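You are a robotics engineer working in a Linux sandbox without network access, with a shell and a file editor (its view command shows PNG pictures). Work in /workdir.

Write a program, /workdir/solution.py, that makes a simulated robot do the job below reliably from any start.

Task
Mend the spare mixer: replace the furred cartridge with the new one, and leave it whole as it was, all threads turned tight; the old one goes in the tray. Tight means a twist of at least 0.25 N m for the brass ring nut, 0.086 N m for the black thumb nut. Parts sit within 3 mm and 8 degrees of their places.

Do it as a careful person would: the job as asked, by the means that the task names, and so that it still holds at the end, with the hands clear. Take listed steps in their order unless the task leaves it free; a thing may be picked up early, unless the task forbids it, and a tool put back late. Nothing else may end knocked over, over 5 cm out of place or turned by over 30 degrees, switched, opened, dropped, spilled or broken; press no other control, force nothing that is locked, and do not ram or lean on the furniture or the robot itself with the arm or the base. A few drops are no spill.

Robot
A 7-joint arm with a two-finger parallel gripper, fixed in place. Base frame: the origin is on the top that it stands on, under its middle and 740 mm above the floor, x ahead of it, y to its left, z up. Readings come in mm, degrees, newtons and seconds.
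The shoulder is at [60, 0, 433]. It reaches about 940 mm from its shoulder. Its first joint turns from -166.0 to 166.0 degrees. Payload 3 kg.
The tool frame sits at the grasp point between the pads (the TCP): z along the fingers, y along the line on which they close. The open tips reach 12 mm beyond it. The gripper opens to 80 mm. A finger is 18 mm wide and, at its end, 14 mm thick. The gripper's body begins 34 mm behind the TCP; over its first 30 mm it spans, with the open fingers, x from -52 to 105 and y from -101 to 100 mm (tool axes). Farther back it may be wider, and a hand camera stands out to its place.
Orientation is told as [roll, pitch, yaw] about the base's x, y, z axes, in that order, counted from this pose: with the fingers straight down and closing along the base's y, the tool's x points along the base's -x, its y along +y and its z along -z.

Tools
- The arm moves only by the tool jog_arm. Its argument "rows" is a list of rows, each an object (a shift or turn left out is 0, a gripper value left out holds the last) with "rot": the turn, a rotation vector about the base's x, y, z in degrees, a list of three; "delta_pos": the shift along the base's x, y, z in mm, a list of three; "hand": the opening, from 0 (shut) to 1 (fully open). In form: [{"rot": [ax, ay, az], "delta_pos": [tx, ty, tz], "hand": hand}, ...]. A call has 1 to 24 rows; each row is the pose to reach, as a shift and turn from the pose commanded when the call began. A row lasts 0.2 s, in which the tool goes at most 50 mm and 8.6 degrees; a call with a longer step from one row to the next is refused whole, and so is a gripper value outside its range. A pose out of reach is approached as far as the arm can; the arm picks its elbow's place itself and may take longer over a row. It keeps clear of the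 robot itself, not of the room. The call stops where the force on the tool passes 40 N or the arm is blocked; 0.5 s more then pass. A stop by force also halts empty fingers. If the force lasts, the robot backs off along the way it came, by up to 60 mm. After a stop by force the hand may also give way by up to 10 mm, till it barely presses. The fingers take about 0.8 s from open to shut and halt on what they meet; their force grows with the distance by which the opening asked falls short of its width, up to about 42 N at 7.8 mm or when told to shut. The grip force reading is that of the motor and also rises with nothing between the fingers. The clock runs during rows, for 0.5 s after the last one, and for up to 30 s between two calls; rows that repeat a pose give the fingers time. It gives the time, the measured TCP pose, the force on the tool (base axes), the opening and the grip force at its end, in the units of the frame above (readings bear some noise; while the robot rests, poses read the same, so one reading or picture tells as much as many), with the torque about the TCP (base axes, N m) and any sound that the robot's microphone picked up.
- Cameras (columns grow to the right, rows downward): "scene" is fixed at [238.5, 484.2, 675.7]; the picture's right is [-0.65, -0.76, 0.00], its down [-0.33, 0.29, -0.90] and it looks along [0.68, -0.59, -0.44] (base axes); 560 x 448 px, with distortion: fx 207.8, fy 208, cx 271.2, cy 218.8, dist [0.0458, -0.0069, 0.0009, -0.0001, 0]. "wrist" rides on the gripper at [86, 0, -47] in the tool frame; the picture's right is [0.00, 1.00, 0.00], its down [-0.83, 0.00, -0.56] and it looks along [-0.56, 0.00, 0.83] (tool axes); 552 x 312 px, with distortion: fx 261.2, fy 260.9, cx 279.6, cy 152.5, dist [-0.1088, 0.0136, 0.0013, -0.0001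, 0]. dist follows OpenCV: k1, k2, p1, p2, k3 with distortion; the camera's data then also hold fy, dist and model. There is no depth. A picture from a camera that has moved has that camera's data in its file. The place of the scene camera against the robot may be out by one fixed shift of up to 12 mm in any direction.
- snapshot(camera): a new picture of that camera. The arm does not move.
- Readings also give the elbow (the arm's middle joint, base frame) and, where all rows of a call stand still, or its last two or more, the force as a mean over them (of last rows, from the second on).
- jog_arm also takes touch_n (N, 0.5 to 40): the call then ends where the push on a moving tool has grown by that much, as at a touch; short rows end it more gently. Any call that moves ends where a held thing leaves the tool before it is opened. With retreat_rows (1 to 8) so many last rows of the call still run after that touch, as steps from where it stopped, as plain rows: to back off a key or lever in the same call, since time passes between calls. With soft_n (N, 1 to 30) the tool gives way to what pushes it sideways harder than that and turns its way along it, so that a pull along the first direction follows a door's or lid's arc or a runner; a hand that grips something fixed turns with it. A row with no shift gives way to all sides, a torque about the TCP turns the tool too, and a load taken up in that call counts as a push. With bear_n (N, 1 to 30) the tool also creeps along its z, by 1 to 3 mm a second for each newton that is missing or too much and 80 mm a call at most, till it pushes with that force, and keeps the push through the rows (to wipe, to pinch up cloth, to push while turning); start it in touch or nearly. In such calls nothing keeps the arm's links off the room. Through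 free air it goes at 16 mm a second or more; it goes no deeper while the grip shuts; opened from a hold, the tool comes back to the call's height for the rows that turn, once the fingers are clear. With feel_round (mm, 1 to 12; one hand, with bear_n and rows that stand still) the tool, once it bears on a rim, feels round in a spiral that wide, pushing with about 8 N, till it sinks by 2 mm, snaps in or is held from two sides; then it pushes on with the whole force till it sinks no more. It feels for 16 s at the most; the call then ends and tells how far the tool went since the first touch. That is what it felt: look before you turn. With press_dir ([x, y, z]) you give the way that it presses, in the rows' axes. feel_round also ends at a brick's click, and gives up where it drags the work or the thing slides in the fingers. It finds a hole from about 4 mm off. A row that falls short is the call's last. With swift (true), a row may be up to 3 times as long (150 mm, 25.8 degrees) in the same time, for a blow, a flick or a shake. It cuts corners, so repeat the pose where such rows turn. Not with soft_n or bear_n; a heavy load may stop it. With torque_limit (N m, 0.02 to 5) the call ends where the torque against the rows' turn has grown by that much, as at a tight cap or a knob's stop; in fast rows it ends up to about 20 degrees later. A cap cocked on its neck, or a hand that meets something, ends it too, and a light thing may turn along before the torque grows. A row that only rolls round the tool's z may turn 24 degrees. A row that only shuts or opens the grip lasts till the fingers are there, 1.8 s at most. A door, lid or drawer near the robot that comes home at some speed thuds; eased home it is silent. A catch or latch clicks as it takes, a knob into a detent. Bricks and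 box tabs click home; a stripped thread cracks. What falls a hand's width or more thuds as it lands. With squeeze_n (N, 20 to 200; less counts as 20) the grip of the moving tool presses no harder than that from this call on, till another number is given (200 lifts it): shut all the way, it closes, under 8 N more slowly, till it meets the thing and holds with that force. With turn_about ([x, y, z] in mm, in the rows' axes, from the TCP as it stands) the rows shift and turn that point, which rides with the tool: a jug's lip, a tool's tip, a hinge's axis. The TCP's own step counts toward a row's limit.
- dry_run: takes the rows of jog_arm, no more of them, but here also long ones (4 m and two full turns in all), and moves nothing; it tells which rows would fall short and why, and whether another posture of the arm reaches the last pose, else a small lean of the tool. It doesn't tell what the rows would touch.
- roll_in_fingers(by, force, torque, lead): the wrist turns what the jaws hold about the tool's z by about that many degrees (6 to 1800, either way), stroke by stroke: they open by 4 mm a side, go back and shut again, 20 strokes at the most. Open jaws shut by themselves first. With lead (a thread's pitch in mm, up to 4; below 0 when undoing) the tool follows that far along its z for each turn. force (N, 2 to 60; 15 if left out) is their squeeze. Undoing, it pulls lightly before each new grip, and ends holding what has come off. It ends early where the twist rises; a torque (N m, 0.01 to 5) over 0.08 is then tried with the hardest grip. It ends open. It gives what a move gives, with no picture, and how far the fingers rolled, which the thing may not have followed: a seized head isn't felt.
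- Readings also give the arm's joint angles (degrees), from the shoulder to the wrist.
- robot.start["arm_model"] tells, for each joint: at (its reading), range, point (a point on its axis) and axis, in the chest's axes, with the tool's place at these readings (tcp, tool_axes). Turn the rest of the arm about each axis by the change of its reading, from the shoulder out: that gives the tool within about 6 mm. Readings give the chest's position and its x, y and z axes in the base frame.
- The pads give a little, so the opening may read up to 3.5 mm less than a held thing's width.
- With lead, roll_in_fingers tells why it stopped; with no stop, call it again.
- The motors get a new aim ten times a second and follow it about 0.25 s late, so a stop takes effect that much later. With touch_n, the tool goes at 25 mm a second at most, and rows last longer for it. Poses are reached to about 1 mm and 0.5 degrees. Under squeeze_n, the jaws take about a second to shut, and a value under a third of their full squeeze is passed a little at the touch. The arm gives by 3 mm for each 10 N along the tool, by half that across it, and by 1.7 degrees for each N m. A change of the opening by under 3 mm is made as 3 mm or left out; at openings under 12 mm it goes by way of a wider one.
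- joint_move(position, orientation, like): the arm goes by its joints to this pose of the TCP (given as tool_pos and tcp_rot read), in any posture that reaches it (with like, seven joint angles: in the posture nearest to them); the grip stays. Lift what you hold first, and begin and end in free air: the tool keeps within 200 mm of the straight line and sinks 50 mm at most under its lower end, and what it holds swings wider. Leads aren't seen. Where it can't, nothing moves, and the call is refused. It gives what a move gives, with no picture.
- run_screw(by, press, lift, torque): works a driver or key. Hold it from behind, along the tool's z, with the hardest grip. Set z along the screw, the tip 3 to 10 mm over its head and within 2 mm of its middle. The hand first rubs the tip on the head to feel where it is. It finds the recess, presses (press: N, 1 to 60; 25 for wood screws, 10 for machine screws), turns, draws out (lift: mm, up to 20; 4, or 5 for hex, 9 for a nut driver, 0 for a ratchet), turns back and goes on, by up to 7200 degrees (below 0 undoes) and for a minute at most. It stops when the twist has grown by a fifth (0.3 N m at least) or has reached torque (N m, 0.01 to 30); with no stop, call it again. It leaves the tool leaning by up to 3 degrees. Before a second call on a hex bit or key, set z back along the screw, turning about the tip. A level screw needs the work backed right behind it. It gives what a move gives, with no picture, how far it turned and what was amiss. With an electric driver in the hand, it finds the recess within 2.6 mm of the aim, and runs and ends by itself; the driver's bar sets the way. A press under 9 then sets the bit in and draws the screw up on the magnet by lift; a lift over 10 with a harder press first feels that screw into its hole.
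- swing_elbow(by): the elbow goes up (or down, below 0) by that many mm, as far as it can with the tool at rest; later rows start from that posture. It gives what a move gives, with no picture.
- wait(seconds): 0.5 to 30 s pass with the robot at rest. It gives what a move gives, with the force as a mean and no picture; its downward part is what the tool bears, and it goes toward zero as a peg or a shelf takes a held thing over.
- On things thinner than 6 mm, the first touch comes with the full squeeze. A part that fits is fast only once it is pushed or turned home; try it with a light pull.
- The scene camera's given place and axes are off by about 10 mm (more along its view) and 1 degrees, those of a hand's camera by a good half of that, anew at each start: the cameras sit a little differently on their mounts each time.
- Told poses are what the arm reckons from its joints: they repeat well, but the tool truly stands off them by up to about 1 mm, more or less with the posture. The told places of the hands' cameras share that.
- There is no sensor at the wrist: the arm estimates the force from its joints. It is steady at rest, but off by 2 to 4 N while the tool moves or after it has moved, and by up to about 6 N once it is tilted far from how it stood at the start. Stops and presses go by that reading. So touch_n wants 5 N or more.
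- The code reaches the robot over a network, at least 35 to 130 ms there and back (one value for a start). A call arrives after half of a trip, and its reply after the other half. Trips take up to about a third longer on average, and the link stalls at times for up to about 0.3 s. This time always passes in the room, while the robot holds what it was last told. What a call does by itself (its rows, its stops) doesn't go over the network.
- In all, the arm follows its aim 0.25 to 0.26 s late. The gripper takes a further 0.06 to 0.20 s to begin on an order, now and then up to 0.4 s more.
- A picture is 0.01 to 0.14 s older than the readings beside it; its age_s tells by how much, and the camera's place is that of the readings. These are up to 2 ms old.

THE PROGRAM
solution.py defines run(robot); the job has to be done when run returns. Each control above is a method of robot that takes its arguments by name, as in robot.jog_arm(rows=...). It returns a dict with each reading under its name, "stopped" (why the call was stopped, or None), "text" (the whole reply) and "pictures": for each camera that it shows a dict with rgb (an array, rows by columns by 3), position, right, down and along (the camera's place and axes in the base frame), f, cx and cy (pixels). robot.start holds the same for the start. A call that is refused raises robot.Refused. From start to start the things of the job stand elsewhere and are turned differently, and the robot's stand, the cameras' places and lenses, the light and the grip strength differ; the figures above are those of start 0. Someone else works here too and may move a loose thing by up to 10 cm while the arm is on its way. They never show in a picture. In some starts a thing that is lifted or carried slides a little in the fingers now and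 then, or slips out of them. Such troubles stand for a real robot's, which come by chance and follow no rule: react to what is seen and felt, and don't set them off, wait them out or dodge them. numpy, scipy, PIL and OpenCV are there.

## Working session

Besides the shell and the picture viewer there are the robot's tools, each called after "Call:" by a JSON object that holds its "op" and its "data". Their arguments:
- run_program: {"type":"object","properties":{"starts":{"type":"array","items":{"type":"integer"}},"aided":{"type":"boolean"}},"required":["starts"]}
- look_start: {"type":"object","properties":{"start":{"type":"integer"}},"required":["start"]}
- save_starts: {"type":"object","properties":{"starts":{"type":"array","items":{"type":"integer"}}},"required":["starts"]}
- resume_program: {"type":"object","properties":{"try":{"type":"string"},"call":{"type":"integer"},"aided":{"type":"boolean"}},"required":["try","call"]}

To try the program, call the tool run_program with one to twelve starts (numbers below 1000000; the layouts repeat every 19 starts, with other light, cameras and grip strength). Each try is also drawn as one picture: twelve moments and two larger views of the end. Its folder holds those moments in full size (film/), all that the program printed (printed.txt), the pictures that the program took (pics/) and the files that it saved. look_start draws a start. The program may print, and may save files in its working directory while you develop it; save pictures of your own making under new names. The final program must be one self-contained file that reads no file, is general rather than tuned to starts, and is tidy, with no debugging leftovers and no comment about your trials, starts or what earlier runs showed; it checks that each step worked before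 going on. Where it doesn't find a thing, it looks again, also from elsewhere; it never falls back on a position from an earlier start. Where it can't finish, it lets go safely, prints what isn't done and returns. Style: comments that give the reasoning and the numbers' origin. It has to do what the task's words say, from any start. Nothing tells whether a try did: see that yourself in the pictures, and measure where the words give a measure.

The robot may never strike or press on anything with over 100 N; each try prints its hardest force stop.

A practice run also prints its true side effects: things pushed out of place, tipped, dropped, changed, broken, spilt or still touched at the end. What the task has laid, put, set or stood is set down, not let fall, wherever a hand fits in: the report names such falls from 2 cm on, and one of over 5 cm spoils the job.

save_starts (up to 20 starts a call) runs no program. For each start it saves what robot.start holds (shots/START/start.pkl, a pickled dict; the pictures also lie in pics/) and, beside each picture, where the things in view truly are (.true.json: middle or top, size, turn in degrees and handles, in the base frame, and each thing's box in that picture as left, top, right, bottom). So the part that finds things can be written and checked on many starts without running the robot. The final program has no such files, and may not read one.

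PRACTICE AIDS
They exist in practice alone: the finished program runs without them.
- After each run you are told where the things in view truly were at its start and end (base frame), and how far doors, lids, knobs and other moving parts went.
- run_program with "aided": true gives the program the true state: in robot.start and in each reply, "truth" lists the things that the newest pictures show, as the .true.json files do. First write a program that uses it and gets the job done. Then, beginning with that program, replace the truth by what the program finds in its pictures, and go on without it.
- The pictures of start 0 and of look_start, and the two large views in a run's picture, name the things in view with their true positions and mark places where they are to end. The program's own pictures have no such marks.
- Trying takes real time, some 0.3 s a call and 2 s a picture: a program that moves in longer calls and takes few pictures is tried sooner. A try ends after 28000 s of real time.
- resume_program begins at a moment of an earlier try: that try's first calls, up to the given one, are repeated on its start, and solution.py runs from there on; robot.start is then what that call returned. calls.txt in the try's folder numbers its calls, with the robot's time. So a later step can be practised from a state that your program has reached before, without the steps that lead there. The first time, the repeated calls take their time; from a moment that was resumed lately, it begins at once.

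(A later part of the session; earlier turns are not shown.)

```bash
cd /workdir && cat src/g_hand.py
```

```text
# ------------------------------------------------------------------ handling

GAP = 20.0          # kept to anything else on the way; a part may slide 10 mm down in the fingers
PLAY = 16.0         # by which the fingers open wider than a part
CLEAR = 215.0       # a height of the TCP at which the empty hand passes over the mixer
SURE = 0.42         # of a likeness: a thing in view gives 0.55 or more, a wrong fit about 0.3


class Handler:
    """Finds loose things, takes them up and puts them down."""

    def __init__(self, robot):
        self.robot = robot
        self.arm = Arm(robot)
        self.bench = None
        self.camera = None      # a view of the hand camera, for working out what others would show
        self.held = None        # the held part's pose in the tool frame
        self.missed = None      # the thing that wasn't where it should be

    # ---- looking

    def look_down(self, point, yaw, height=450):
        """A picture from high over a point. Leaning by 34 degrees points the camera straight down."""
        arm, outward = self.arm, towards(heading(point - SHOULDER))
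        point = SHOULDER + np.clip(apart(point, SHOULDER), 350, 650) * outward
        aim = aim_at(at_height(point, height) + 45 * towards(yaw), easiest(yaw, point), 34 * towards(yaw + 90))
        arm.go(raised(arm.aim, max(0, min(330, height) - arm.aim[2])))
        arm.go(aim, rest=1, opening=WIDE)
        return arm.look()

    def look_round(self, points, turns):
        """Pictures from these points with the wrist at these angles from its middle."""
        views = []
        for point, angle in zip(points, turns):
            self.arm.go(aim_at(point, easy_yaw(point) + angle), rest=1)
            self.arm.straighten()
            views.append(self.arm.look())
        return views

    def survey(self):
        """Find the mixer, the true place of the hand camera, the table's extent and what stands on it."""
        arm, pictures = self.arm, self.robot.start["pictures"]
        wide = [View(pictures["scene"]), View(pictures["wrist"], arm.pose, opening=arm.opening)]
        for bearing in heading(arm.pose.p - SHOULDER) + np.array([0, -40, 40, 0]):
            board = find_board(wide)
            if board:
                across = min((board.yaw - 90, board.yaw + 90), key=lambda yaw: abs(wrap(yaw - easy_yaw(board.p))))
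                views = [self.look_down(board.p, across)]
                wide += views
                board = find_board(views)
            if board:
                arm.grey = views[0].grey = board_grey(views[0], board)
                views += self.look_round(board.out([(x, 0, 300) for x in (-70, 0, 70)]), (120, 0, -120))
                mixer, score = find_mixer(views, board)
                if score > 0.55:
                    views += self.look_round([mixer.out(Z * CLEAR)] * 3, (-120, 0, 120))
                    mixer, _ = calibrate(views, mixer, [BOARD] + WHOLE, (5, 3, 2, 2))
                    arm.mount, self.camera, self.bench = views[0].mount, views[0], Bench(mixer, views)
                    trace("survey", mixer.p, mixer.yaw, score, arm.mount.p)
                    for part in (TRAY, NEW):
                        self.bench.note(part, (self.sight(part, views[0]) or [self.locate(part)])[0])
                    return
            wide.append(self.look_down(SHOULDER + 480 * towards(bearing), bearing + 90))
        raise Trouble("the mixer is nowhere to be seen")

    def sight(self, part, view):
        """The part's likeliest poses in one picture, if there are any."""
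        found = search(view, part, self.bench.ground(view, part), self.bench.things(part))
        trace("sight", part.name, [(f[0], f[1].p, f[1].tilt) for f in found[:3]])
        return [pose for like, pose in found[:3] if like > SURE]

    def look_at(self, part, point, sides):
        """A near picture of a point of a part, from a side that isn't yet in sides; None if there is no such."""
        bench, view = self.bench, copy.copy(self.camera)
        obstacles, others = bench.obstacles(), bench.things(part)
        options = []
        for angle, height, back, aside in itertools.product(range(-135, 136, 45), (110, 150, 200, 260),
                                                            (10, 60, 120, 200, -40), (0, -70, 70, -140, 140)):
            yaw = easy_yaw(point) + angle
            aim = aim_at(upright(point, yaw).out([-back, aside, height]), yaw)
            ray = pose_of(aim).out(view.mount.p) - point
            if all(abs(wrap(heading(ray) - side)) > 55 for side in sides):
                options.append((height + abs(back - 10) + abs(aside) + abs(yaw - self.arm.aim[5]) / 10, aim))
        best, choice = np.inf, None
        for cost, aim in itertools.takewhile(lambda option: option[0] < best, sorted(options, key=first)):
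            view.tool = pose_of(aim)
            if view.sees(point + circle(part.span)).all():
                cost += 600 * np.mean(~view.sees(point + circle(part.radius), others))
                if cost < best and bench.room(aim, obstacles, WIDE) > GAP and self.reaches(aim):
                    best, choice = cost, aim
        if choice is None:
            return None
        sides.append(heading(pose_of(choice).out(view.mount.p) - point))
        self.travel(choice, WIDE)
        return self.arm.look()

    def examine(self, part, point):
        """The pose of a part near this point on which near pictures from two sides agree, or None."""
        views, guesses, sides = [], [], []
        others = self.bench.things(part)

        def likes(pose):
            return np.array([likeness(view, part, fit_pose([view], part.shape, pose, (2, 2), others=others)[0], others)
                             for view in views])

        while len(sides) < (4 if views else 2):
            view = self.look_at(part, point, sides)
            if not view:
                return None
            guesses += [guess for guess in self.sight(part, view) if apart(guess.p, point) < 200]
            if not guesses:
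                continue
            views.append(view)
            pose = max((fit_pose(views, part.shape, guess, (10, 7, 5, 3, 2, 2), (5, 5, 5), (3, 3, 6), others)[0]
                        for guess in guesses), key=lambda fit: likes(fit).sum())
            if len(views) > 1:
                pose = best_attitude(views, part, pose, others)
            point, pose = pose.out(part.middle), self.grounded(part, pose, views)
            sure = np.sum(likes(pose) > SURE) >= 2
            trace("examine", part.name, likes(pose), pose.p, pose.tilt, pose.yaw)
            if LUG in part.solids and pose.tilt < 45:
                pose = turn_to_lug(views, pose)
            if part is THUMB_NUT:
                pose = turn_to_hole(views, pose, others) or (pose if len(sides) == 4 else None)
            if sure and pose:
                return pose
        return None

    def grounded(self, part, pose, views):
        """The nearest pose that rests squarely on the ground, unless the pictures speak against it."""
        others, middle, hinge = self.bench.things(part), pose.out(part.middle), np.cross(pose.R[:, 2], Z)
        square = turn(hinge * ((pose.tilt + 45) % 90 - 45) / max(np.linalg.norm(hinge), 1e-9)) @ pose.R
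        rest = part.resting(square, at_height(middle, np.nan_to_num(self.bench.level(middle, part))))
        rest, score = fit_pose(views, part.shape, rest, (4, 2, 2), *FLAT, others)
        _, free = fit_pose(views, part.shape, pose, (2,), *FLAT, others)
        trace("ground", score, free, pose.tilt)
        return rest if score > min(free, max(0.5, free - 0.25)) and not sunk_in(part, rest, others) else pose

    def locate(self, part):
        """Find a thing: first near its last known place, then from over the whole bench."""
        bench = self.bench
        last = bench.where[part].out(part.middle) if part in bench.where else bench.board.p
        # The hand can't go low while it isn't known where the mixer is.
        pose = None if part is MIXER else self.examine(part, at_height(last, np.nan_to_num(bench.level(last, part)) + 15))
        corners = bench.board.out([(-110, -110, 0), (190, -110, 0), (190, 110, 0), (-110, 110, 0)])
        for spot, height in ((last, 300), *((corner, 320) for corner in corners), (bench.board.p, 450)):
            if pose:
                break
            with contextlib.suppress(Setback):
                guesses = self.sight(part, self.look_down(spot, easy_yaw(spot), height))
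                while guesses and not pose:
                    bench.note(part, guesses[0])
                    pose = self.examine(part, guesses[0].out(part.middle))
                    guesses = [guess for guess in guesses if apart(guess.p, guesses[0].p) > 50]
        if not pose:
            raise Trouble(f"the {part.name} is nowhere to be seen")
        bench.note(part, pose)
        return pose

    def confirm(self, part):
        """Check in a picture from here that a thing is where it should be. Gives its exact pose."""
        arm, bench, view = self.arm, self.bench, self.arm.look()
        others = bench.things(part) + ([(arm.holding.solids, arm.pose @ self.held)] if arm.holding else [])
        pose = bench.where[part]
        if np.abs(arm.aim[3:5]).max() < 5 and pose.tilt < 5:
            pose, score = fit_pose([view], part.shape, pose, (6, 4, 2, 2), *FLAT, others)
        else:   # a flat view or an unsure height leave it open how far off the thing is
            pose, score = fit_pose([view], part.shape, pose, (6, 4, 2, 2), (3, 3, 0.1), (1, 1, 1), others, view.camera.R)
            pose = Pose(at_height(pose.p, bench.where[part].p[2]), bench.where[part].R)
        trace("confirm", part.name, score, painted(view, part, pose), pose.p - bench.where[part].p, wrap(pose.yaw - bench.where[part].yaw))
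        if score < SURE:
            self.missed = part
            raise Setback(f"the {part.name} isn't where it was")
        return pose

    def check_hold(self):
        """See how the part sits in the fingers. Tells whether it has at most slid straight down.

        From this close the picture is about 1 mm off, and more along its line of sight, so
        small changes and those that don't make for a clearly better fit are not believed.
        """
        part, view = self.arm.holding, self.arm.look()
        pose, axes = view.tool @ self.held, view.tool.R
        if view.sees(pose.out(part.bulk)).mean() < 0.3:     # held crosswise, it is behind the fingers
            return True
        slid, score = max((fit_pose([view], part.shape, Pose(-Z * slide) @ pose, (6, 4, 2, 2), (0.02, 0.02, 2),
                                    (0.02, 0.02, 0.5)) for slide in range(-9, 28, 3)), key=second)
        swings = range(-12, 13, 12) if score > 0.6 else range(-84, 85, 12)
        free, best = max((fit_pose([view], part.shape, view.tool @ Pose(Z * slide, turn(Y * swing)) @ self.held,
                                   (8, 5, 3, 2), (3, 0.3, 3), (0.5, 5, 0.5), axes=axes)
                          for slide in (0, 5, 10) for swing in swings), key=second)
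        shift = free.out(part.middle) - pose.out(part.middle)
        askew = best > score + 0.12 and (np.hypot(*shift[:2]) > 2.5 or (pose.inverse() @ free).tilt > 5)
        trace("hold", part.name, score, slid.p[2] - pose.p[2], "free", best, axes.T @ shift, (pose.inverse() @ free).tilt, askew)
        if max(score, best) < SURE:
            return False
        if askew or abs(slid.p[2] - pose.p[2]) > 1.8:
            self.held = view.tool.inverse() @ (free if askew else slid)
        return not askew

    # ---- getting about

    def load(self):
        """Boxes round the held part's solids, in the tool frame."""
        part = self.arm.holding
        corners = [solid.edges(1e3 * X, 5)[0] for solid in part.solids] if part else []
        return [Block(points.min(0), points.max(0), pose=self.held) for points in corners]

    def reaches(self, aim):
        """Whether the arm gets there with its wrist, which is about 70 mm round, well clear."""
        if any(apart(aim, bar) < 40 and abs(aim[5] - bar[5]) < 45 for bar in self.arm.barred):
            return False
        wrists = [(self.arm.joints.posture(stop) or (None, np.zeros(3)))[1] for stop in (aim, backed(aim, 55))]
        return all(wrist[2] > 130 and np.linalg.norm(self.bench.obstacles() - wrist, axis=1).min() > 90
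                   for wrist in wrists)

    def route(self, aim, opening):
        """Aims from over the hand to over this one. A load is kept as low as it can be, so that it can't fall far."""
        arm, load = self.arm, self.load()
        obstacles = self.bench.obstacles(arm.holding)
        points = self.bench.carrying_way(arm.holding, arm.aim, aim) if load else np.array([arm.aim, aim])
        done = np.cumsum([0] + [apart(a, b) + 1e-6 for a, b in zip(points, points[1:])])
        # The hand turns on the middle of the way. Turning far while it leans would wind the wrist to its stops.
        stages, hands = done[-1] * np.array([0, 0.3, 0.7, 1]), np.array([arm.aim, arm.aim, aim, aim])
        hands[1:3, 3:5] *= abs(aim[5] - arm.aim[5]) <= 45
        marks = np.union1d(done, stages)
        corners = np.column_stack([np.interp(marks, done, values) for values in points.T[:2]]
                                  + [np.interp(marks, stages, values) for values in hands.T[2:]])
        way = [arm.aim]
        for a, b in zip(corners, corners[1:]):
            steps = max(apart(a, b) / (20 if load else 35), np.linalg.norm((a - b)[3:]) / 7.4)
            way += list(np.linspace(a, b, int(np.ceil(steps)) + 1)[1:])
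        way = np.array(way)
        for stop in way:
            hang = max([12] + [-np.min(block.corners @ pose_of(stop).R[2]) for block in load])
            floor = max((min if load else max)(arm.aim[2], aim[2]), BOARD_TOP + GAP + hang)
            stop[2] = max(floor, 400)
            while stop[2] > floor and (room := self.bench.room(stop, obstacles, opening, load)) > GAP:
                stop[2] = max(floor, stop[2] - np.clip(room - GAP, 5, 50))
        way[:, 2] = np.minimum(np.maximum.accumulate(way[:, 2]), np.maximum.accumulate(way[::-1, 2])[::-1])
        return list(way)

    def travel(self, aim, opening=None):
        arm = self.arm
        way = [arm.aim] + self.route(aim, max(arm.opening, opening or 0))
        if arm.follow([stop for a, b in zip(way, way[1:]) for stop in stops(a, b, 36)], opening):
            arm.straighten()
            if abs(arm.aim[2] - aim[2]) < 0.1 or arm.go(aim):
                return
        raise Setback("the hand was stopped on its way")

    # ---- taking up and putting down

    def yaw_to_fit(self, held):
        """The hand's yaw over the mixer that turns a part held like this the mixer's way."""
        mixer = self.bench.mixer
        return easiest(mixer.yaw - (Pose(R=DOWN) @ held).yaw, mixer.p)

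    def ready(self, part, aim, width):
        """Whether a part that is taken like this can go onto the mixer without a new grip."""
        pose = self.bench.where[part]
        wound = self.yaw_to_fit(pose_of(aim).inverse() @ pose) - easy_yaw(self.bench.mixer.p)
        return (pose.tilt < 3 and not aim[3:5].any() and abs(wound) < 150
                and width == part.width and aim[2] < pose.p[2] + part.grip + 2)

    def grasp_options(self, part, point, yaws, width):
        """(cost, aim) for the ways to get one of a part's grips. The hand may swing about the line on which it closes."""
        bench, pose = self.bench, self.bench.where[part]
        obstacles, own = bench.obstacles(part), pose.out(part.points)
        # However it swings, the tips go no deeper than with a straight hand, and not to the ground.
        floor = max(own[:, 2].min() + 1.5, (point[2] - 12) * (pose.tilt < 45))
        fingers = [Block(*np.sort([(-9, side * (width / 2 + 3), -30), (9, side * (width / 2 + 20), 12)], axis=0))
                   for side in (-1, 1)]
        for yaw, swing in itertools.product(yaws, range(-40, 51, 5 if len(yaws) < 5 else 10)):
            aim = aim_at(point, easiest(yaw, point), swing * towards(yaw + 90))
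            aim = raised(aim, max(0, floor - pose_of(aim).out([(-9, 0, 12), (9, 0, 12)])[:, 2].min()))
            ledge = max(0, 1 - bench.under_fingers(aim, width + PLAY))      # like the board's edge
            aim = raised(aim, ledge)
            tool, room = pose_of(aim), bench.room(aim, obstacles, width + PLAY)
            if room > 2 and ledge < 11 and all(block.distance(tool.into(own)) > 0 for block in (*fingers, HAND[0])):
                tilt, _ = self.righting(part, tool.inverse() @ pose)
                wound = abs(aim[5] - easy_yaw(point) + 20)
                yield (2 * tilt + 0.3 * abs(swing) + 0.02 * wound - 25 * self.ready(part, aim, width)
                       + 5 * ledge - 2 * min(room, 12), aim)

    def grasp(self, part):
        """The best aim for taking a part as it lies, and its width there."""
        bench, obstacles = self.bench, self.bench.obstacles(part)
        for point, yaws, width in grips(part, bench.where[part]):
            for _, aim in sorted(self.grasp_options(part, point, yaws, width), key=first):
                way = ((backed(aim, 25), width + PLAY), (backed(aim, 55), WIDE), (raised(backed(aim, 55), 40), WIDE))
                if all(bench.room(stop, obstacles, opening) > 2 for stop, opening in way) and self.reaches(aim):
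                    return aim, width
        raise Trouble(f"the hand can't get at the {part.name}")

    @staticmethod
    def righting(part, held):
        """The least tilt with which a part held like this can be put down, and the hand's swing for it."""
        points, options = held.out(part.points), []
        for swing in range(-72, 73, 2):
            attitude = turn(Y * swing) @ DOWN
            if np.min(HAND_CORNERS @ attitude[2]) > np.min(points @ attitude[2]) + 8:
                options.append((Pose(R=attitude @ held.R).tilt, swing))
        return min(options, key=lambda option: option[0] + abs(option[1]) / 5)

    def close_on(self, part, aim, width):
        """Go the last bit to an aim, stopping at any touch, and shut the fingers on the part."""
        arm = self.arm
        arm.settle(arm.aim)
        if not arm.go(aim, step=4, touch_n=8) and np.linalg.norm((arm.at - aim)[:3]) > 2:
            raise Setback(f"the fingers met something over the {part.name}")
        arm.shut(part, width)
        trace("grip", part.name, arm.opening, arm.at - aim)
        self.held = arm.pose.inverse() @ self.bench.where[part]
        self.held.p[1] -= self.held.out(part.middle)[1]     # the fingers centre it

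    def pick(self, part):
        """Take up a loose part, keeping it in view on the way down."""
        arm, bench = self.arm, self.bench
        aim, width = self.grasp(part)
        trace("pick", part.name, aim, width)
        self.travel(backed(aim, 55), WIDE)
        for distance, opening in ((40, WIDE), (30, width + PLAY)):
            shift = self.confirm(part) @ bench.where[part].inverse()
            bench.note(part, shift @ bench.where[part])
            aim = aim_of(shift @ pose_of(aim), aim[5])
            arm.go(backed(aim, distance), opening=opening)
        self.close_on(part, aim, width)
        if not arm.go(backed(arm.aim, 40), step=10):
            raise Setback(f"the {part.name} is caught on something")

    def free_spots(self):
        """(cost, spot) for parking a part: near the mixer, yet with room all round for the hand and for rolling."""
        bench, found = self.bench, []
        spots = bench.board.out([(x, y, 0) for x in range(-235, 320, 15) for y in range(-180, 241, 15)])
        for spot, level, inland in zip(spots, bench.levels(spots), bench.inland(spots)):
            way, reach = apart(spot, bench.mixer.p), apart(spot, SHOULDER)
            cramped = np.maximum(0, [130 - inland, 160 - STAND[0].distance([spot]), 170 - way, reach - 650]).sum()
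            if level in (0, BOARD_TOP) and 310 < reach < 720:
                found.append((way / 10 + cramped / 3, at_height(spot, level)))
        return found

    def set_down_aim(self, spots, margin, tips):
        """The aim that stands the held part on the best of these (cost, spot) that leaves room.

        The ground has to be even for margin round its foot. tips are angles by which the
        hand may lean outward to reach farther.
        """
        bench, part, width = self.bench, self.arm.holding, self.arm.width
        obstacles, load = bench.obstacles(part), self.load()
        _, swing = self.righting(part, self.held)
        # A lever that lands on its tip will lie down backward from there.
        margin, lead = (45, 55) if self.nose_down(aim_at((0, 0, 0), 0, swing * Y)) else (margin, 0)
        rim = circle(part.radius + margin)
        spots = [(cost, spot) for cost, spot in spots if np.all(bench.levels(spot + rim) == spot[2])]
        yaws = [(abs(angle) / 10, self.yaw_to_fit(self.held) + angle) for angle in range(-180, 180, 30)]
        options = [(cost + turned + abs(wrap(yaw - easy_yaw(spot) + 20)) / 30 + 2 * tip, spot, yaw, tip)
                   for cost, spot in spots for turned, yaw in yaws for tip in tips]
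        best, aim = np.inf, None
        for cost, spot, yaw, tip in sorted(options, key=first):
            if cost > best:
                break
            lean = swing * towards(yaw + 90) - tip * towards(heading(spot - SHOULDER) + 90)
            attitude = pose_of(aim_at(spot, yaw, lean)).R @ self.held.R
            rest = part.resting(attitude, spot + lead * at_height(attitude[:, 2], 0))
            option = aim_of(rest @ self.held.inverse(), easy_yaw(spot))
            near = pose_of(option).into(obstacles[np.abs(obstacles - spot).max(1) < 150])
            room = min(bench.room(option, obstacles, width + PLAY),
                       *(block.distance(near) * 8 / margin for block in load))
            cost += 2 * max(0, GAP - room)
            if cost < best and room > 6 and bench.under_fingers(option, WIDE) > -2 and self.reaches(option) and all(
                    bench.room(raised(option, by), obstacles, width, load) > 6 for by in range(30, 160, 25)):
                best, aim = cost, option
        if aim is None:
            raise Trouble(f"there is no room to put the {part.name} down")
        trace("put", part.name, aim, best)
        return aim

    def nose_down(self, aim):
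        """Whether the hand holds the lever, and so that at this aim it would land on its tip."""
        return self.arm.holding is LEVER and (pose_of(aim) @ self.held).R[2, 0] < -0.3

    def lay_flat(self):
        """Roll the lever down over its tip, on which it has landed. It turns in the fingers as they straighten."""
        arm, start = self.arm, self.arm.aim
        pose = arm.pose @ self.held
        tip = min(pose.out(LEVER.points), key=lambda point: point[2])
        hinge = np.cross(pose.R[:, 2], Z)
        hinge *= pose.tilt / np.linalg.norm(hinge)
        arc = [aim_at(tip + turn(hinge * share) @ (start[:3] - tip) - Z, start[5], start[3:5] * max(0, 1 - 2 * share))
               for share in np.linspace(0, 1, 30)]
        arm.follow([stop for stop in arc if stop[2] > tip[2] + 24])
        arm.go(aim_at(at_height(arm.aim, tip[2] + 13), start[5]), step=2)
        self.held = arm.pose.inverse() @ LEVER.resting(turn(hinge) @ pose.R, at_height(arm.aim, tip[2]))

    def put_down(self, spots, margin=8, tips=(0,), into=None):
        """Stand the held part on one of these spots, going by touch for the last bit, and let go."""
        arm, bench, part = self.arm, self.bench, self.arm.holding
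        for _ in range(2):
            aim = self.set_down_aim(spots, margin, tips)
            self.travel(raised(aim, 45))
            if self.check_hold():
                break
        if into and apart(self.confirm(into).p, bench.where[into].p) > 2 * margin:
            self.missed = into
            raise Setback(f"the {into.name} has been moved")
        arm.go(raised(aim, -2), step=2, touch_n=6)
        if self.nose_down(aim):
            self.lay_flat()
        pose = arm.pose @ self.held
        middle = pose.out(part.middle)
        attitude = turn(Z * pose.yaw) if pose.tilt < 20 else pose.R
        bench.note(part, part.resting(attitude, at_height(middle, bench.level(middle))))
        trace("down", part.name, arm.at - aim, arm.force[2], bench.where[part].p)
        if abs(self.held.R[1, 2]) > 0.8:        # held by its ends, it is still on its side
            self.tip_over(part)
        self.let_go()
        arm.open(WIDE)

    def tip_over(self, part):
        """Open the fingers and, with one of them against its upper edge, tip the part over onto its foot."""
        arm, pose = self.arm, self.bench.where[part]
        arm.open(WIDE)
        arm.go(aim_at(pose.out(part.middle) + Z * (part.radius / 2 + 12), arm.aim[5]), step=5)
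        arm.go(arm.aim - aim_at(at_height(pose.R[:, 2], 0) * (WIDE / 2 + 5), 0), step=4, touch_n=8)

    def let_go(self):
        """Open the fingers and draw them off what they held."""
        arm, self.held = self.arm, None
        arm.open(max(arm.opening, arm.width + PLAY))
        arm.go(backed(arm.aim, 50), step=15)
```

```bash
cd /workdir && cat src/h_job.py; cat dev/build.py dev/wrap.py
```

```text
# ------------------------------------------------------------------- the job

STROKE = 240.0          # of the wrist's 328 degrees
THREAD = 1100.0         # both nuts go three turns and a little from catching to tight
PITCH = {THUMB_NUT: 0.7, RING_NUT: 1.5}
TIGHT = {THUMB_NUT: 0.086, RING_NUT: 0.25}
PUSH = 31.0             # push fits take up to 25 N, and the force reading is up to 4 N off
TRIES = 6


class Fitter(Handler):
    """The work on the mixer."""

    def __init__(self, robot):
        super().__init__(robot)
        self.felt = []

    # ---- the mixer's axis

    def feel_axis(self):
        """A grip on something fast pulls the hand onto its middle, along the line on which the fingers close."""
        tool = self.arm.pose
        self.felt.append((tool.R[:2, 1], tool.R[:2, 1] @ tool.p[:2]))
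        trace("felt", self.arm.at[5], tool.R[:2, 1] @ (tool.p - self.bench.mixer.p)[:2], self.on_axis(0) - self.bench.mixer.p, "q3", self.arm.reply["joint angles"][2], self.arm.opening)

    def on_axis(self, z):
        """A point of the mixer's axis: the last grips decide, and the pictures where they leave it open."""
        lines = self.felt[-10:] + [(0.3 * way, 0.3 * way @ self.bench.mixer.p[:2]) for way in np.eye(2)]
        return at_height(np.linalg.lstsq(*map(np.array, zip(*lines)), rcond=None)[0], z)

    def go_over_mixer(self, aim, opening=None):
        """Travel to an aim over the mixer, and check that the mixer is still there."""
        self.travel(aim, opening)
        pose = self.confirm(MIXER)
        if apart(pose.p, self.on_axis(0)) > 3 or abs(wrap(pose.yaw - self.bench.mixer.yaw)) > 2:
            self.missed = MIXER
            raise Setback("the mixer has shifted")

    def see_on_mixer(self, part, attitudes):
        """The likeness and pose of a part on the mixer, in its seat or caught higher up, from two sides."""
        bench, views = self.bench, []
        for yaw in sorted((easiest(bench.mixer.yaw + angle, bench.mixer.p) for angle in (-45, 60)),
                          key=lambda yaw: abs(yaw - self.arm.aim[5])):
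            self.go_over_mixer(aim_at(self.on_axis(CLEAR + 10), yaw), WIDE)
            views.append(self.arm.look())
        others = bench.things(part)
        pose, _ = max((fit_pose(views, part.solids, Pose(self.on_axis(z), bench.mixer.R @ attitude), (8, 5, 3, 2),
                                (3, 3, 3), (3, 3, 5), others)
                       for z in np.arange(part.seat, entry(part) + 3, 6) for attitude in attitudes), key=second)
        if pose.tilt > 6:
            pose, _ = best_near(views, part, pose, others)
        trace("seated", part.name, [likeness(view, part, pose, others) for view in views], pose.p - bench.seat(part).p, pose.tilt, wrap(pose.yaw - bench.mixer.yaw))
        return np.mean([likeness(view, part, pose, others) for view in views]), pose

    # ---- taking apart

    def grip_aim(self, part, yaw):
        """The aim for a part on the mixer. For a grip below LOWEST, the hand swings the palm off the stud."""
        z = self.bench.where[part].p[2] + part.grip
        if z < LOWEST and part not in PITCH:
            return aim_at(self.on_axis(z), yaw, 40 * towards(yaw + 90))
        return aim_at(self.on_axis(max(z, LOWEST)), yaw)

    def grip_in_place(self, part, yaw):
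        """Shut the fingers on a part that is on the mixer."""
        arm, aim = self.arm, self.grip_aim(part, yaw)
        self.go_over_mixer(raised(aim, max(30, CLEAR - aim[2])), part.width + PLAY)
        arm.go(raised(aim, 25))
        self.close_on(part, aim, part.width)
        self.feel_axis()
        self.held.p = arm.pose.into(self.on_axis(self.bench.where[part].p[2]))

    def twist(self, part, angle):
        """One stroke with a nut, following its thread."""
        arm = self.arm
        rows = int(abs(angle) / 20) + 1
        way = aim_at(Z * max(PITCH[part] * angle / 360, LOWEST - 0.5 - arm.aim[2]), angle)
        if not arm.follow([arm.aim + way * row / rows for row in range(1, rows + 1)]):
            raise Setback(f"the {part.name} jams")
        self.feel_axis()

    def regrip(self, part, yaw):
        arm = self.arm
        arm.open(part.width + 12)
        arm.go(self.grip_aim(part, arm.aim[5]))
        arm.go(self.grip_aim(part, yaw))
        arm.shut(part, part.width)
        self.feel_axis()

    def comes_off(self):
        """A light pull: 3 mm are 10 N if the nut is on its thread, and the hand then stays behind."""
        arm = self.arm
        aim, before = arm.aim, arm.at[2]
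        arm.go(raised(aim, before + 3 - aim[2]), step=1.6)
        loose = arm.at[2] - before > 1.8
        trace("pull", before - aim[2], arm.at[2] - before, arm.force[2])
        arm.go(aim)
        return loose

    def unscrew(self, part):
        start = easy_yaw(self.bench.mixer.p) - STROKE / 2
        self.grip_in_place(part, start)
        for stroke in range(1, 11):
            self.twist(part, STROKE)
            if stroke * STROKE > THREAD / 2 and self.comes_off():
                return
            self.regrip(part, start)
            foot = self.on_axis(part.seat + PITCH[part] * min(stroke * STROKE, THREAD) / 360)
            self.held = self.arm.pose.inverse() @ upright(foot, start)
        raise Setback(f"the {part.name} doesn't come off its thread")

    def take_off(self, part):
        """Take a part off the mixer and lift it clear."""
        arm, pose = self.arm, self.bench.where[part]
        if part in PITCH:
            self.unscrew(part)
        else:
            self.grip_in_place(part, easiest(pose.yaw + part.ways[0], pose.p))
        aim = np.r_[self.on_axis(arm.aim[2]), arm.aim[3:]]
        if not (arm.go(raised(aim, 20), step=2.5) and arm.go(raised(aim, entry(part) + 25 - pose.p[2]), step=8)):
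            raise Setback(f"the {part.name} is stuck")

    def take(self, part):
        """Get a part into the fingers, wherever it is."""
        if self.bench.on_mixer(part) and self.bench.where[part].tilt < 20:
            self.take_off(part)
        else:
            self.pick(part)

    def remove(self, part):
        """See to it that a part is off the mixer and out of its way."""
        bench = self.bench
        if BODY[0].distance(bench.mixer.into(bench.where[part].out(part.points) * (1, 1, 0))) < 40:
            self.take(part)
            self.put_down(self.free_spots())
            self.confirm(part)

    def discard(self, part):
        """Stand a part in the tray, from the mixer or from wherever it has got to."""
        if not self.bench.on_mixer(part):
            self.stand_ready(part)
        tray = self.locate(TRAY)
        spots = [(np.hypot(x, y) / 5, at_height(tray.out([x, y, 0]), tray.p[2] + TRAY_FLOOR))
                 for x in range(-12, 13, 6) for y in range(-36, 37, 12)]
        self.take(part)
        self.put_down(spots, margin=3, tips=(0, 6, 12, 18), into=TRAY)
        self.confirm(part)

    # ---- building up

    def stand_ready(self, part):
        """Get a part upright in a place where the hand can take it as the mixer needs it."""
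        for _ in range(TRIES):
            if self.ready(part, *self.grasp(part)):
                return
            self.pick(part)
            self.put_down(self.free_spots())
            self.locate(part)
        raise Trouble(f"the {part.name} won't stand upright")

    def lower_on(self, part, yaw, foot):
        """Lower the held part along the mixer's axis till its foot is at this height, or the palm at the stud.

        The fits have about 1 mm of play. Where it lands on a rim instead, it is lifted and
        tried a little turned and aside, first across the fingers, where it is known least.
        """
        arm = self.arm

        def aim(height, x=0, y=0, angle=0):
            aim = aim_at(self.on_axis(height), yaw + angle)
            aim[:3] += pose_of(aim).R @ ([x, y, 0] - self.held.p)
            return raised(aim, max(0, LOWEST - aim[2]))

        self.go_over_mixer(aim(entry(part) + 25))
        straight = self.check_hold()
        for aside in ((0, 0, 0), (0.7, 0, 0), (-0.7, 0, 0), (0, 0.7, 3), (0, -0.7, -3), (1.4, 0, -2), (-1.4, 0, 2),
                      (0, 0, 6), (0, 0, -6), (2.2, 0, 0), (-2.2, 0, 0)):
            if not straight:
                raise Setback(f"the {part.name} sits askew in the fingers")
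            arm.go(aim(entry(part) + 5, *aside), step=4, touch_n=7)
            arm.settle(arm.aim)
            arm.go(aim(foot - 2, *aside), step=2, touch_n=7)
            if arm.at[2] > aim(foot + 2)[2]:
                straight = self.check_hold()
            trace("lower", part.name, aside, (arm.pose @ self.held).p[2], arm.reply["contact_force"], arm.at - aim(foot, *aside))
            if arm.at[2] < aim(foot + 2)[2] + 0.5:
                self.bench.note(part, self.bench.seat(part))
                return
            arm.go(aim(entry(part) + 8, *aside), step=8)
            straight = self.check_hold()
        raise Setback(f"the {part.name} doesn't go on")

    def press(self):
        """Push down, ever harder up to PUSH, till the hand sinks no more; then ease off."""
        arm, zero = self.arm, self.arm.force[2]
        for _ in range(15):
            # The robot stops at 40 N in all, and the arm gives 3 mm for each 10 N.
            before, lack = arm.at[2], min(PUSH + zero - arm.force[2], 37 - np.linalg.norm(arm.force))
            if not arm.go(raised(arm.aim, -min(7, 0.3 * lack)), step=2) or (lack < 3 and before - arm.at[2] < 0.3):
                break
            trace("press", arm.at[2], arm.aim[2], arm.reply["contact_force"], arm.reply.get("heard"))
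        arm.go(raised(arm.aim, arm.at[2] - arm.aim[2]))

    def push_in_cartridge(self, yaw):
        """Its seal bites 14 mm over the seat. Where the lug then stops on the rim, a small turn finds the notch."""
        arm = self.arm
        self.lower_on(NEW, yaw, NEW.seat + 16)
        for angle in (0, 4, -4, 8, -8):
            arm.go(np.r_[arm.aim[:5], yaw + angle])
            self.press()
            self.check_hold()
            if (arm.pose @ self.held).p[2] < NEW.seat + 4:
                break
        arm.go(np.r_[arm.aim[:5], yaw])

    def click_on_collar(self, yaw):
        """The stud keeps a gripping hand from following it down, so the fingertips press on its top."""
        arm = self.arm
        arm.heard = ""
        self.lower_on(COLLAR, yaw, COLLAR.seat)
        self.let_go()
        top = aim_at(self.on_axis(COLLAR.seat + COLLAR.points[:, 2].max() + 12), yaw)
        arm.go(raised(top, 20), opening=30)
        arm.go(top, step=2, touch_n=7)
        self.press()
        if "snap" not in arm.heard:
            raise Setback("the collar doesn't click on")

    def slip_on_lever(self, yaw):
        """It goes on as the stem's square is turned, and then over the spout within their play."""
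        self.lower_on(LEVER, yaw + wrap(self.bench.where[NEW].yaw - self.bench.mixer.yaw) / 2, LEVER.seat)
        self.arm.go(np.r_[self.arm.aim[:5], yaw])

    def screw_on(self, part):
        """Start a nut on its thread, run it down till the fingers slide on it, and try its twist."""
        arm = self.arm
        start = easy_yaw(self.bench.mixer.p) + STROKE / 2
        self.lower_on(part, start, part.seat + PITCH[part] * THREAD / 360)
        for _ in range(3):
            self.twist(part, -STROKE)
            if not self.comes_off():
                break
            self.regrip(part, start)
        else:
            raise Setback(f"the {part.name} doesn't catch its thread")
        for _ in range(int(THREAD / STROKE)):
            self.regrip(part, start)
            self.twist(part, -STROKE)
        self.regrip(part, start - 100)
        arm.holding = None
        arm.note(self.robot.roll_in_fingers(by=720, force=20, torque=1.5 * TIGHT[part], lead=PITCH[part]))
        arm.aim = arm.at
        if "rose to the torque" not in arm.reply["text"]:
            raise Setback(f"the {part.name} doesn't get tight")

    def refit(self, part):
        """Put a part on the mixer and check that it sits right. One that sits wrong there comes off first."""
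        bench = self.bench
        if bench.on_mixer(part):
            self.remove(part)
            self.locate(part)
        self.stand_ready(part)
        self.pick(part)
        if part in PITCH:
            self.screw_on(part)
        else:
            fit = {NEW: self.push_in_cartridge, COLLAR: self.click_on_collar, LEVER: self.slip_on_lever}[part]
            fit(self.yaw_to_fit(self.held))
        self.let_go()
        like, pose = self.see_on_mixer(part, [np.eye(3)])
        # The job allows 3 mm and 8 degrees; the picture tells them to about 1 mm and 1.5 degrees.
        if like < SURE or abs(pose.p[2] - part.seat) > 2 or max(pose.tilt, abs(wrap(pose.yaw - bench.mixer.yaw))) > 6.5:
            raise Setback(f"the {part.name} doesn't sit right")
        bench.note(part, pose)

    # ---- setbacks

    def free_hand(self, part):
        """Put down a part that is still being carried, let go of any other, and lift the hand clear."""
        arm, bench = self.arm, self.bench
        if self.held:
            bench.note(part, arm.pose @ self.held)
        if arm.holding and not bench.on_mixer(part):
            self.check_hold()
            self.put_down(self.free_spots())
        elif arm.aim[2] < CLEAR or self.held:
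            self.let_go()
        arm.go(raised(arm.aim, max(0, CLEAR - arm.aim[2])))

    def recover(self, part):
        """After a setback, see where things have got to."""
        bench = self.bench
        self.free_hand(part)
        if self.missed is MIXER:
            self.felt = []
            self.locate(MIXER)
        self.missed = None
        like, pose = 0, None
        if apart(bench.where[part].p, bench.mixer.p) < 90:
            tilts = [tilt * towards(way) for tilt in (25, 50, 75) for way in range(30, 360, 60)]
            like, pose = self.see_on_mixer(part, turn([np.zeros(3), *tilts]))
        # Some fit is always found on the mixer's many edges, so a fair one counts only if the part is nowhere else.
        if like < 0.65:
            try:
                pose = self.locate(part)
            except Trouble:
                if like < SURE:
                    raise
        bench.note(part, pose)

    def persist(self, step, part):
        """Do a step, and begin it anew after each setback."""
        for attempt in range(TRIES):
            try:
                if attempt:
                    self.recover(part)
                return step(part)
            except Setback as setback:
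                trace("SETBACK", setback)
                print(f"Setback: {setback}.")
        raise Trouble(f"{TRIES} tries with the {part.name} have failed")


def run(robot):
    fitter = Fitter(robot)
    steps = [(fitter.locate, NEW, "found")]
    steps += [(fitter.remove, part, "taken off") for part in (THUMB_NUT, LEVER, COLLAR, RING_NUT)]
    steps += [(fitter.discard, OLD, "put in the tray")]
    steps += [(fitter.refit, part, "fitted") for part in (NEW, RING_NUT, COLLAR, LEVER, THUMB_NUT)]
    try:
        fitter.survey()
        if fitter.bench.where[NEW].tilt > 45:       # standing it up takes room, so it comes first
            steps.insert(1, (fitter.stand_ready, NEW, "stood up"))
        while steps:
            fitter.persist(*steps[0][:2])
            steps.pop(0)
        fitter.arm.go(raised(fitter.arm.aim, 100))
        print("The mixer is mended.")
    except (Trouble, Setback, robot.Refused) as trouble:
        trace("TROUBLE", trouble)
        print(f"Stopped, since {trouble}. Not done:", ", ".join(f"{part.name} {state}" for _, part, state in steps))
        with contextlib.suppress(Trouble, Setback, robot.Refused):
            fitter.free_hand(steps[0][1])
"""build.py [final | RUN CALL]: src/*.py -> solution.py"""
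import sys,glob,re
s=''.join(open(f).read() for f in sorted(glob.glob('/workdir/src/*.py')))
if sys.argv[1:]==['final']: s=re.sub(r'(?m)^ *trace\(.*\n','',s)
else:
    s+=open('/workdir/dev/wrap.py').read()
    if sys.argv[1:]==['fault']: s+='_FAULT=0.4\n'
    if len(sys.argv)==3: s+=f'_REPLAY=("/workdir/runs/{sys.argv[1]}/log.pkl",{sys.argv[2]})\n'
open('/workdir/solution.py','w').write(s); compile(s,'s','exec'); print(len(s.split('\n')),'lines')


# ===== dev wrapper =====
import pickle as _pk, traceback as _tb, time as _tm
_LOG=[]; _TR=[]; _REPLAY=None
def _fmt(a):
    if isinstance(a,(float,np.floating)): return f'{a:.2f}'
    if isinstance(a,np.ndarray): return '['+' '.join(f'{x:.1f}' if abs(x)>9 else f'{x:.2f}' for x in a.ravel())+']'
    if isinstance(a,(list,tuple)): return '('+' '.join(map(_fmt,a))+')'
    if isinstance(a,str) and '\n' in a: return ' | '.join(l for l in a.split('\n') if not l.startswith(('elbow','chest','joint','time_s','tool_pos','tcp_rot','contact_force','opening','grip_force','mean force','stops so')))
    return str(a)
def trace(*a):
    t=next((r['time_s'] for _,_,r in _LOG[::-1] if isinstance(r,dict) and 'time_s' in r),0)
    _TR.append(f'{len(_LOG)-1} {t:.0f}s '+' '.join(map(_fmt,a)))
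_FAULT=0; _DROPS=[]; _RNG=[]
def _inject(kw):
    import sys
    f=sys._getframe(3)
    if not _FAULT or f.f_code.co_name!='travel': return False
    arm=f.f_locals['arm']
    if not _RNG: _RNG.append(np.random.default_rng(int(_LOG[0][2]['pictures']['wrist']['rgb'].sum())))
    if not arm.holding or arm.holding in _DROPS or len(kw['rows'])<6 or _RNG[0].random()>_FAULT: return False
    _DROPS.append(arm.holding); k=int(_RNG[0].integers(0,len(kw['rows'])-2))
    kw['rows']=kw['rows'][:k+3]
    for row in kw['rows'][k:]: row['hand']=min(1,(arm.opening+8)/80)
    trace('INJECT',arm.holding.name); return True
class _Proxy:
    def __init__(s,robot,old=()):
        s._r=robot; s._old=list(old); s.Refused=robot.Refused
        s.start=s._old[0][2] if old else robot.start; _LOG.append(('start',{},s.start))
    def __getattr__(s,name):
        def call(**kw):
            if len(_LOG)<len(s._old):
                n,k,r=s._old[len(_LOG)]; assert n==name,(len(_LOG),n,name)
                if n=='jog_arm':
                    d=np.abs(np.r_[k['rows'][-1]['delta_pos'],k['rows'][-1]['rot']]-np.r_[kw['rows'][-1]['delta_pos'],kw['rows'][-1]['rot']]).max()
                    if d>.5: trace('REPLAY DIFF',d)
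                kw=k
            else:
                drop=name=='jog_arm' and _inject(kw)
                try: r=getattr(s._r,name)(**kw)
                except s.Refused as e: r=str(e)
                if drop: r['text']+='\nINJECTED: left the tool'
            _LOG.append((name,kw,r))
            if isinstance(r,str): trace('REFUSED',name,r); raise s.Refused(r)
            if r.get('heard') or (r.get('stopped') and 'touch_n' not in kw) or 'out of reach' in r['text']: trace('!!',name,r['text'])
            return r
        return call
_run=run
def run(robot):
    old=_pk.load(open(_REPLAY[0],'rb'))[:_REPLAY[1]+1] if _REPLAY else ()
    try: _run(_Proxy(robot,old))
    except Exception: e=_tb.format_exc(); _TR.append(e); print(e[-400:])
    finally:
        trace('END cpu',_tm.process_time()); print(_TR[-1])
        open('trace.txt','w').write('\n'.join(_TR)+'\n'); _pk.dump(_LOG,open('log.pkl','wb'))
```

```bash
cd /workdir && cat dev/fake.py dev/k5.py dev/k6.py dev/j2.py; cat dev/t.sh dev/sb.sh
```

```text
exec(open('/workdir/dev/geo.py').read())
for f in sorted(glob.glob('/workdir/src/[g-h]_*.py')): exec(compile(open(f).read(),f,'exec'))
def trace(*a): pass
def fitter(R):
    class Rob: start=R.L[0][2]
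    F=Fitter(Rob); F.bench=R.bench(); F.camera=R.v(R.snaps[0]); F.arm.mount=R.mount; F.arm.grey=R.grey
    F.bench.note(TRAY,R.mixer@Pose((275,0,10))); return F
PARTS={p.name:p for p in (THUMB_NUT,LEVER,COLLAR,RING_NUT,OLD,NEW,TRAY)}
def truth_at(R,i,name,fwd=False):
    ks=[k for k in R.snaps if k>=i] if fwd else [k for k in R.snaps if k<=i][::-1]
    return next((t for k in ks for t in R.L[k][2].get('truth',[]) if name in t['name'] and 'centre' in t),None)
def state(F,R,i,but=None):
    """bench from the latest truth"""
    for n,p in PARTS.items():
        t=truth_at(R,i,n)
        if t and p is not but:
            c=(p.points.min(0)+p.points.max(0))/2*([1,1,1] if p is LEVER else [0,0,1])
            F.bench.where[p]=Pose(t['centre'],turn(Z*t['yaw'])@turn(X*t['tilt']))@Pose(-c)
exec(open('/workdir/dev/fake.py').read())
import re,time
from multiprocessing import Pool
cv2.setNumThreads(1)
EXTRA={'020_start71':('new cartridge',190,[655,200,27])}
def one(d):
    name=d.split('/')[-1]; out=[]
    ev=[(int(l.split()[0]),re.search(r'sight ([a-z ]*) \(',l)[1]) for l in open(d+'/trace.txt') if ' sight ' in l]
    ev=[e for e in ev if e[1] not in('tray','mixer') and e[0]>40 and (len(sys.argv)<3 or sys.argv[2] in e[1])][:14]
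    if not ev: return out
    R=Run(name); F=fitter(R)
    for i,n in ev:
        part=PARTS[n]; state(F,R,i,part); v=R.v(i); t=next((t for k,t in v.T.items() if n in k),None)
        t0=time.time(); f=search(v,part,F.bench.ground(v,part),F.bench.things(part)); dt=time.time()-t0
        c=(part.points.min(0)+part.points.max(0))/2
        ok=[t is not None and apart(p.out(c),t['centre'])<14 for l,p in f]
        vis=0 if t is None else v.sees(t['centre']+circle(part.radius)+5*Z,F.bench.things(part)).mean()
        out.append((name[1:3]+'_'+name[9:],i,n,vis,max([0]+[l for (l,p),o in zip(f,ok) if o]),max([0]+[l for (l,p),o in zip(f,ok) if not o and (t is None or apart(p.out(c),t['centre'])>40)]),dt))
    return out
O=sum(Pool(2).map(one,sorted(sum((glob.glob(f'/workdir/runs/{g}_*') for g in sys.argv[1].split(',')),[])),1),[])
for n in PARTS:
    A=[o for o in O if o[2]==n]
    if not A: continue
    V=[o for o in A if o[3]>.8]
    print(n,len(A),'visible',len(V),'found',sum(o[4]>.42 for o in V),'first',sum(o[4]>max(.42,o[5]) for o in V),'false',sum(o[5]>.42 for o in A),'t %.1f'%np.mean([o[6] for o in A]))
    print('   miss',[(o[0],o[1],round(o[4],2)) for o in V if o[4]<=.42]); print('   false',[(o[0],o[1],round(o[5],2)) for o in A if o[5]>max(.42,o[4])])
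"""k6.py RUN:part:call ... : show search results"""
exec(open('/workdir/dev/fake.py').read())
ims=[]
for a in sys.argv[1:]:
    run,n,i=a.split(':'); i=int(i); R=Run(run.replace('_','_start')); F=fitter(R); n=next(k for k in PARTS if n in k); part=PARTS[n]; state(F,R,i,part); v=R.v(i)
    f=search(v,part,F.bench.ground(v,part),F.bench.things(part)); im=draw(v,[(part.shape,p) for l,p in f[:1]],1,None,.8)
    im[v.bare==0]//=2
    t=next((t for k,t in v.T.items() if n in k),None)
    if t: cv2.drawMarker(im,tuple(v.project(np.array(t['centre'])).astype(int)),(255,0,255),0,8)
    ims.append(lab(im,a+' %.2f'%(f[0][0] if f else 0)))
mont(ims,'/workdir/v/a.png',3)
exec(open('/workdir/dev/fake.py').read())
import time
def trace(*a):
    if a[0] in('examine','ground'): print('   ',*[np.round(x,2) if not isinstance(x,str) else x for x in a])
def ex(name,part,calls,off=()):
    R=Run(name); F=fitter(R); W=[R.v(i) for i in calls]
    state(F,R,calls[0],part)
    F.look_at=lambda p,pt,sides:(sides.append(0),W.pop(0) if W else None)[1]
    t=next(t for k in R.snaps if k>=calls[-1] for n,t in R.v(k).T.items() if part.name in n); t0=time.time()
    print(name,part.name,t['centre'],t['tilt'],t['yaw']); F.examine(part,np.array(t['centre'])); print('    %.1fs'%(time.time()-t0))
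ex('018_start57',LEVER,(88,92)); ex('018_start57',COLLAR,(343,347)); ex('017_start47',LEVER,(126,130)); ex('017_start42',LEVER,(370,373))
for c in ((78,81),(385,389),(410,421),(448,453),(457,453)): ex('018_start53',THUMB_NUT,c)
ex('018_start55',THUMB_NUT,(418,421)); ex('017_start42',NEW,(22,25))
ex('020_start72',COLLAR,(103,106,112,130)); ex('020_start76',RING_NUT,(164,167,170)); ex('020_start73',RING_NUT,(269,278)); ex('020_start77',THUMB_NUT,(117,120)); ex('020_start75',NEW,(227,230)); ex('019_start63',TRAY,(145,147))
#!/bin/bash
grep -v "^ \|^Traceback" /workdir/runs/$1*/trace.txt | cut -c1-${2:-200}
#!/bin/bash
# sb.sh RUN before after max width: context of setbacks
/workdir/dev/t.sh $1 ${5:-190} | grep -v " felt \| press \|confirm mixer" | grep -B${2:-3} -A${3:-0} -m${4:-2} "SETBACK\|TROUBLE\|Error"
```

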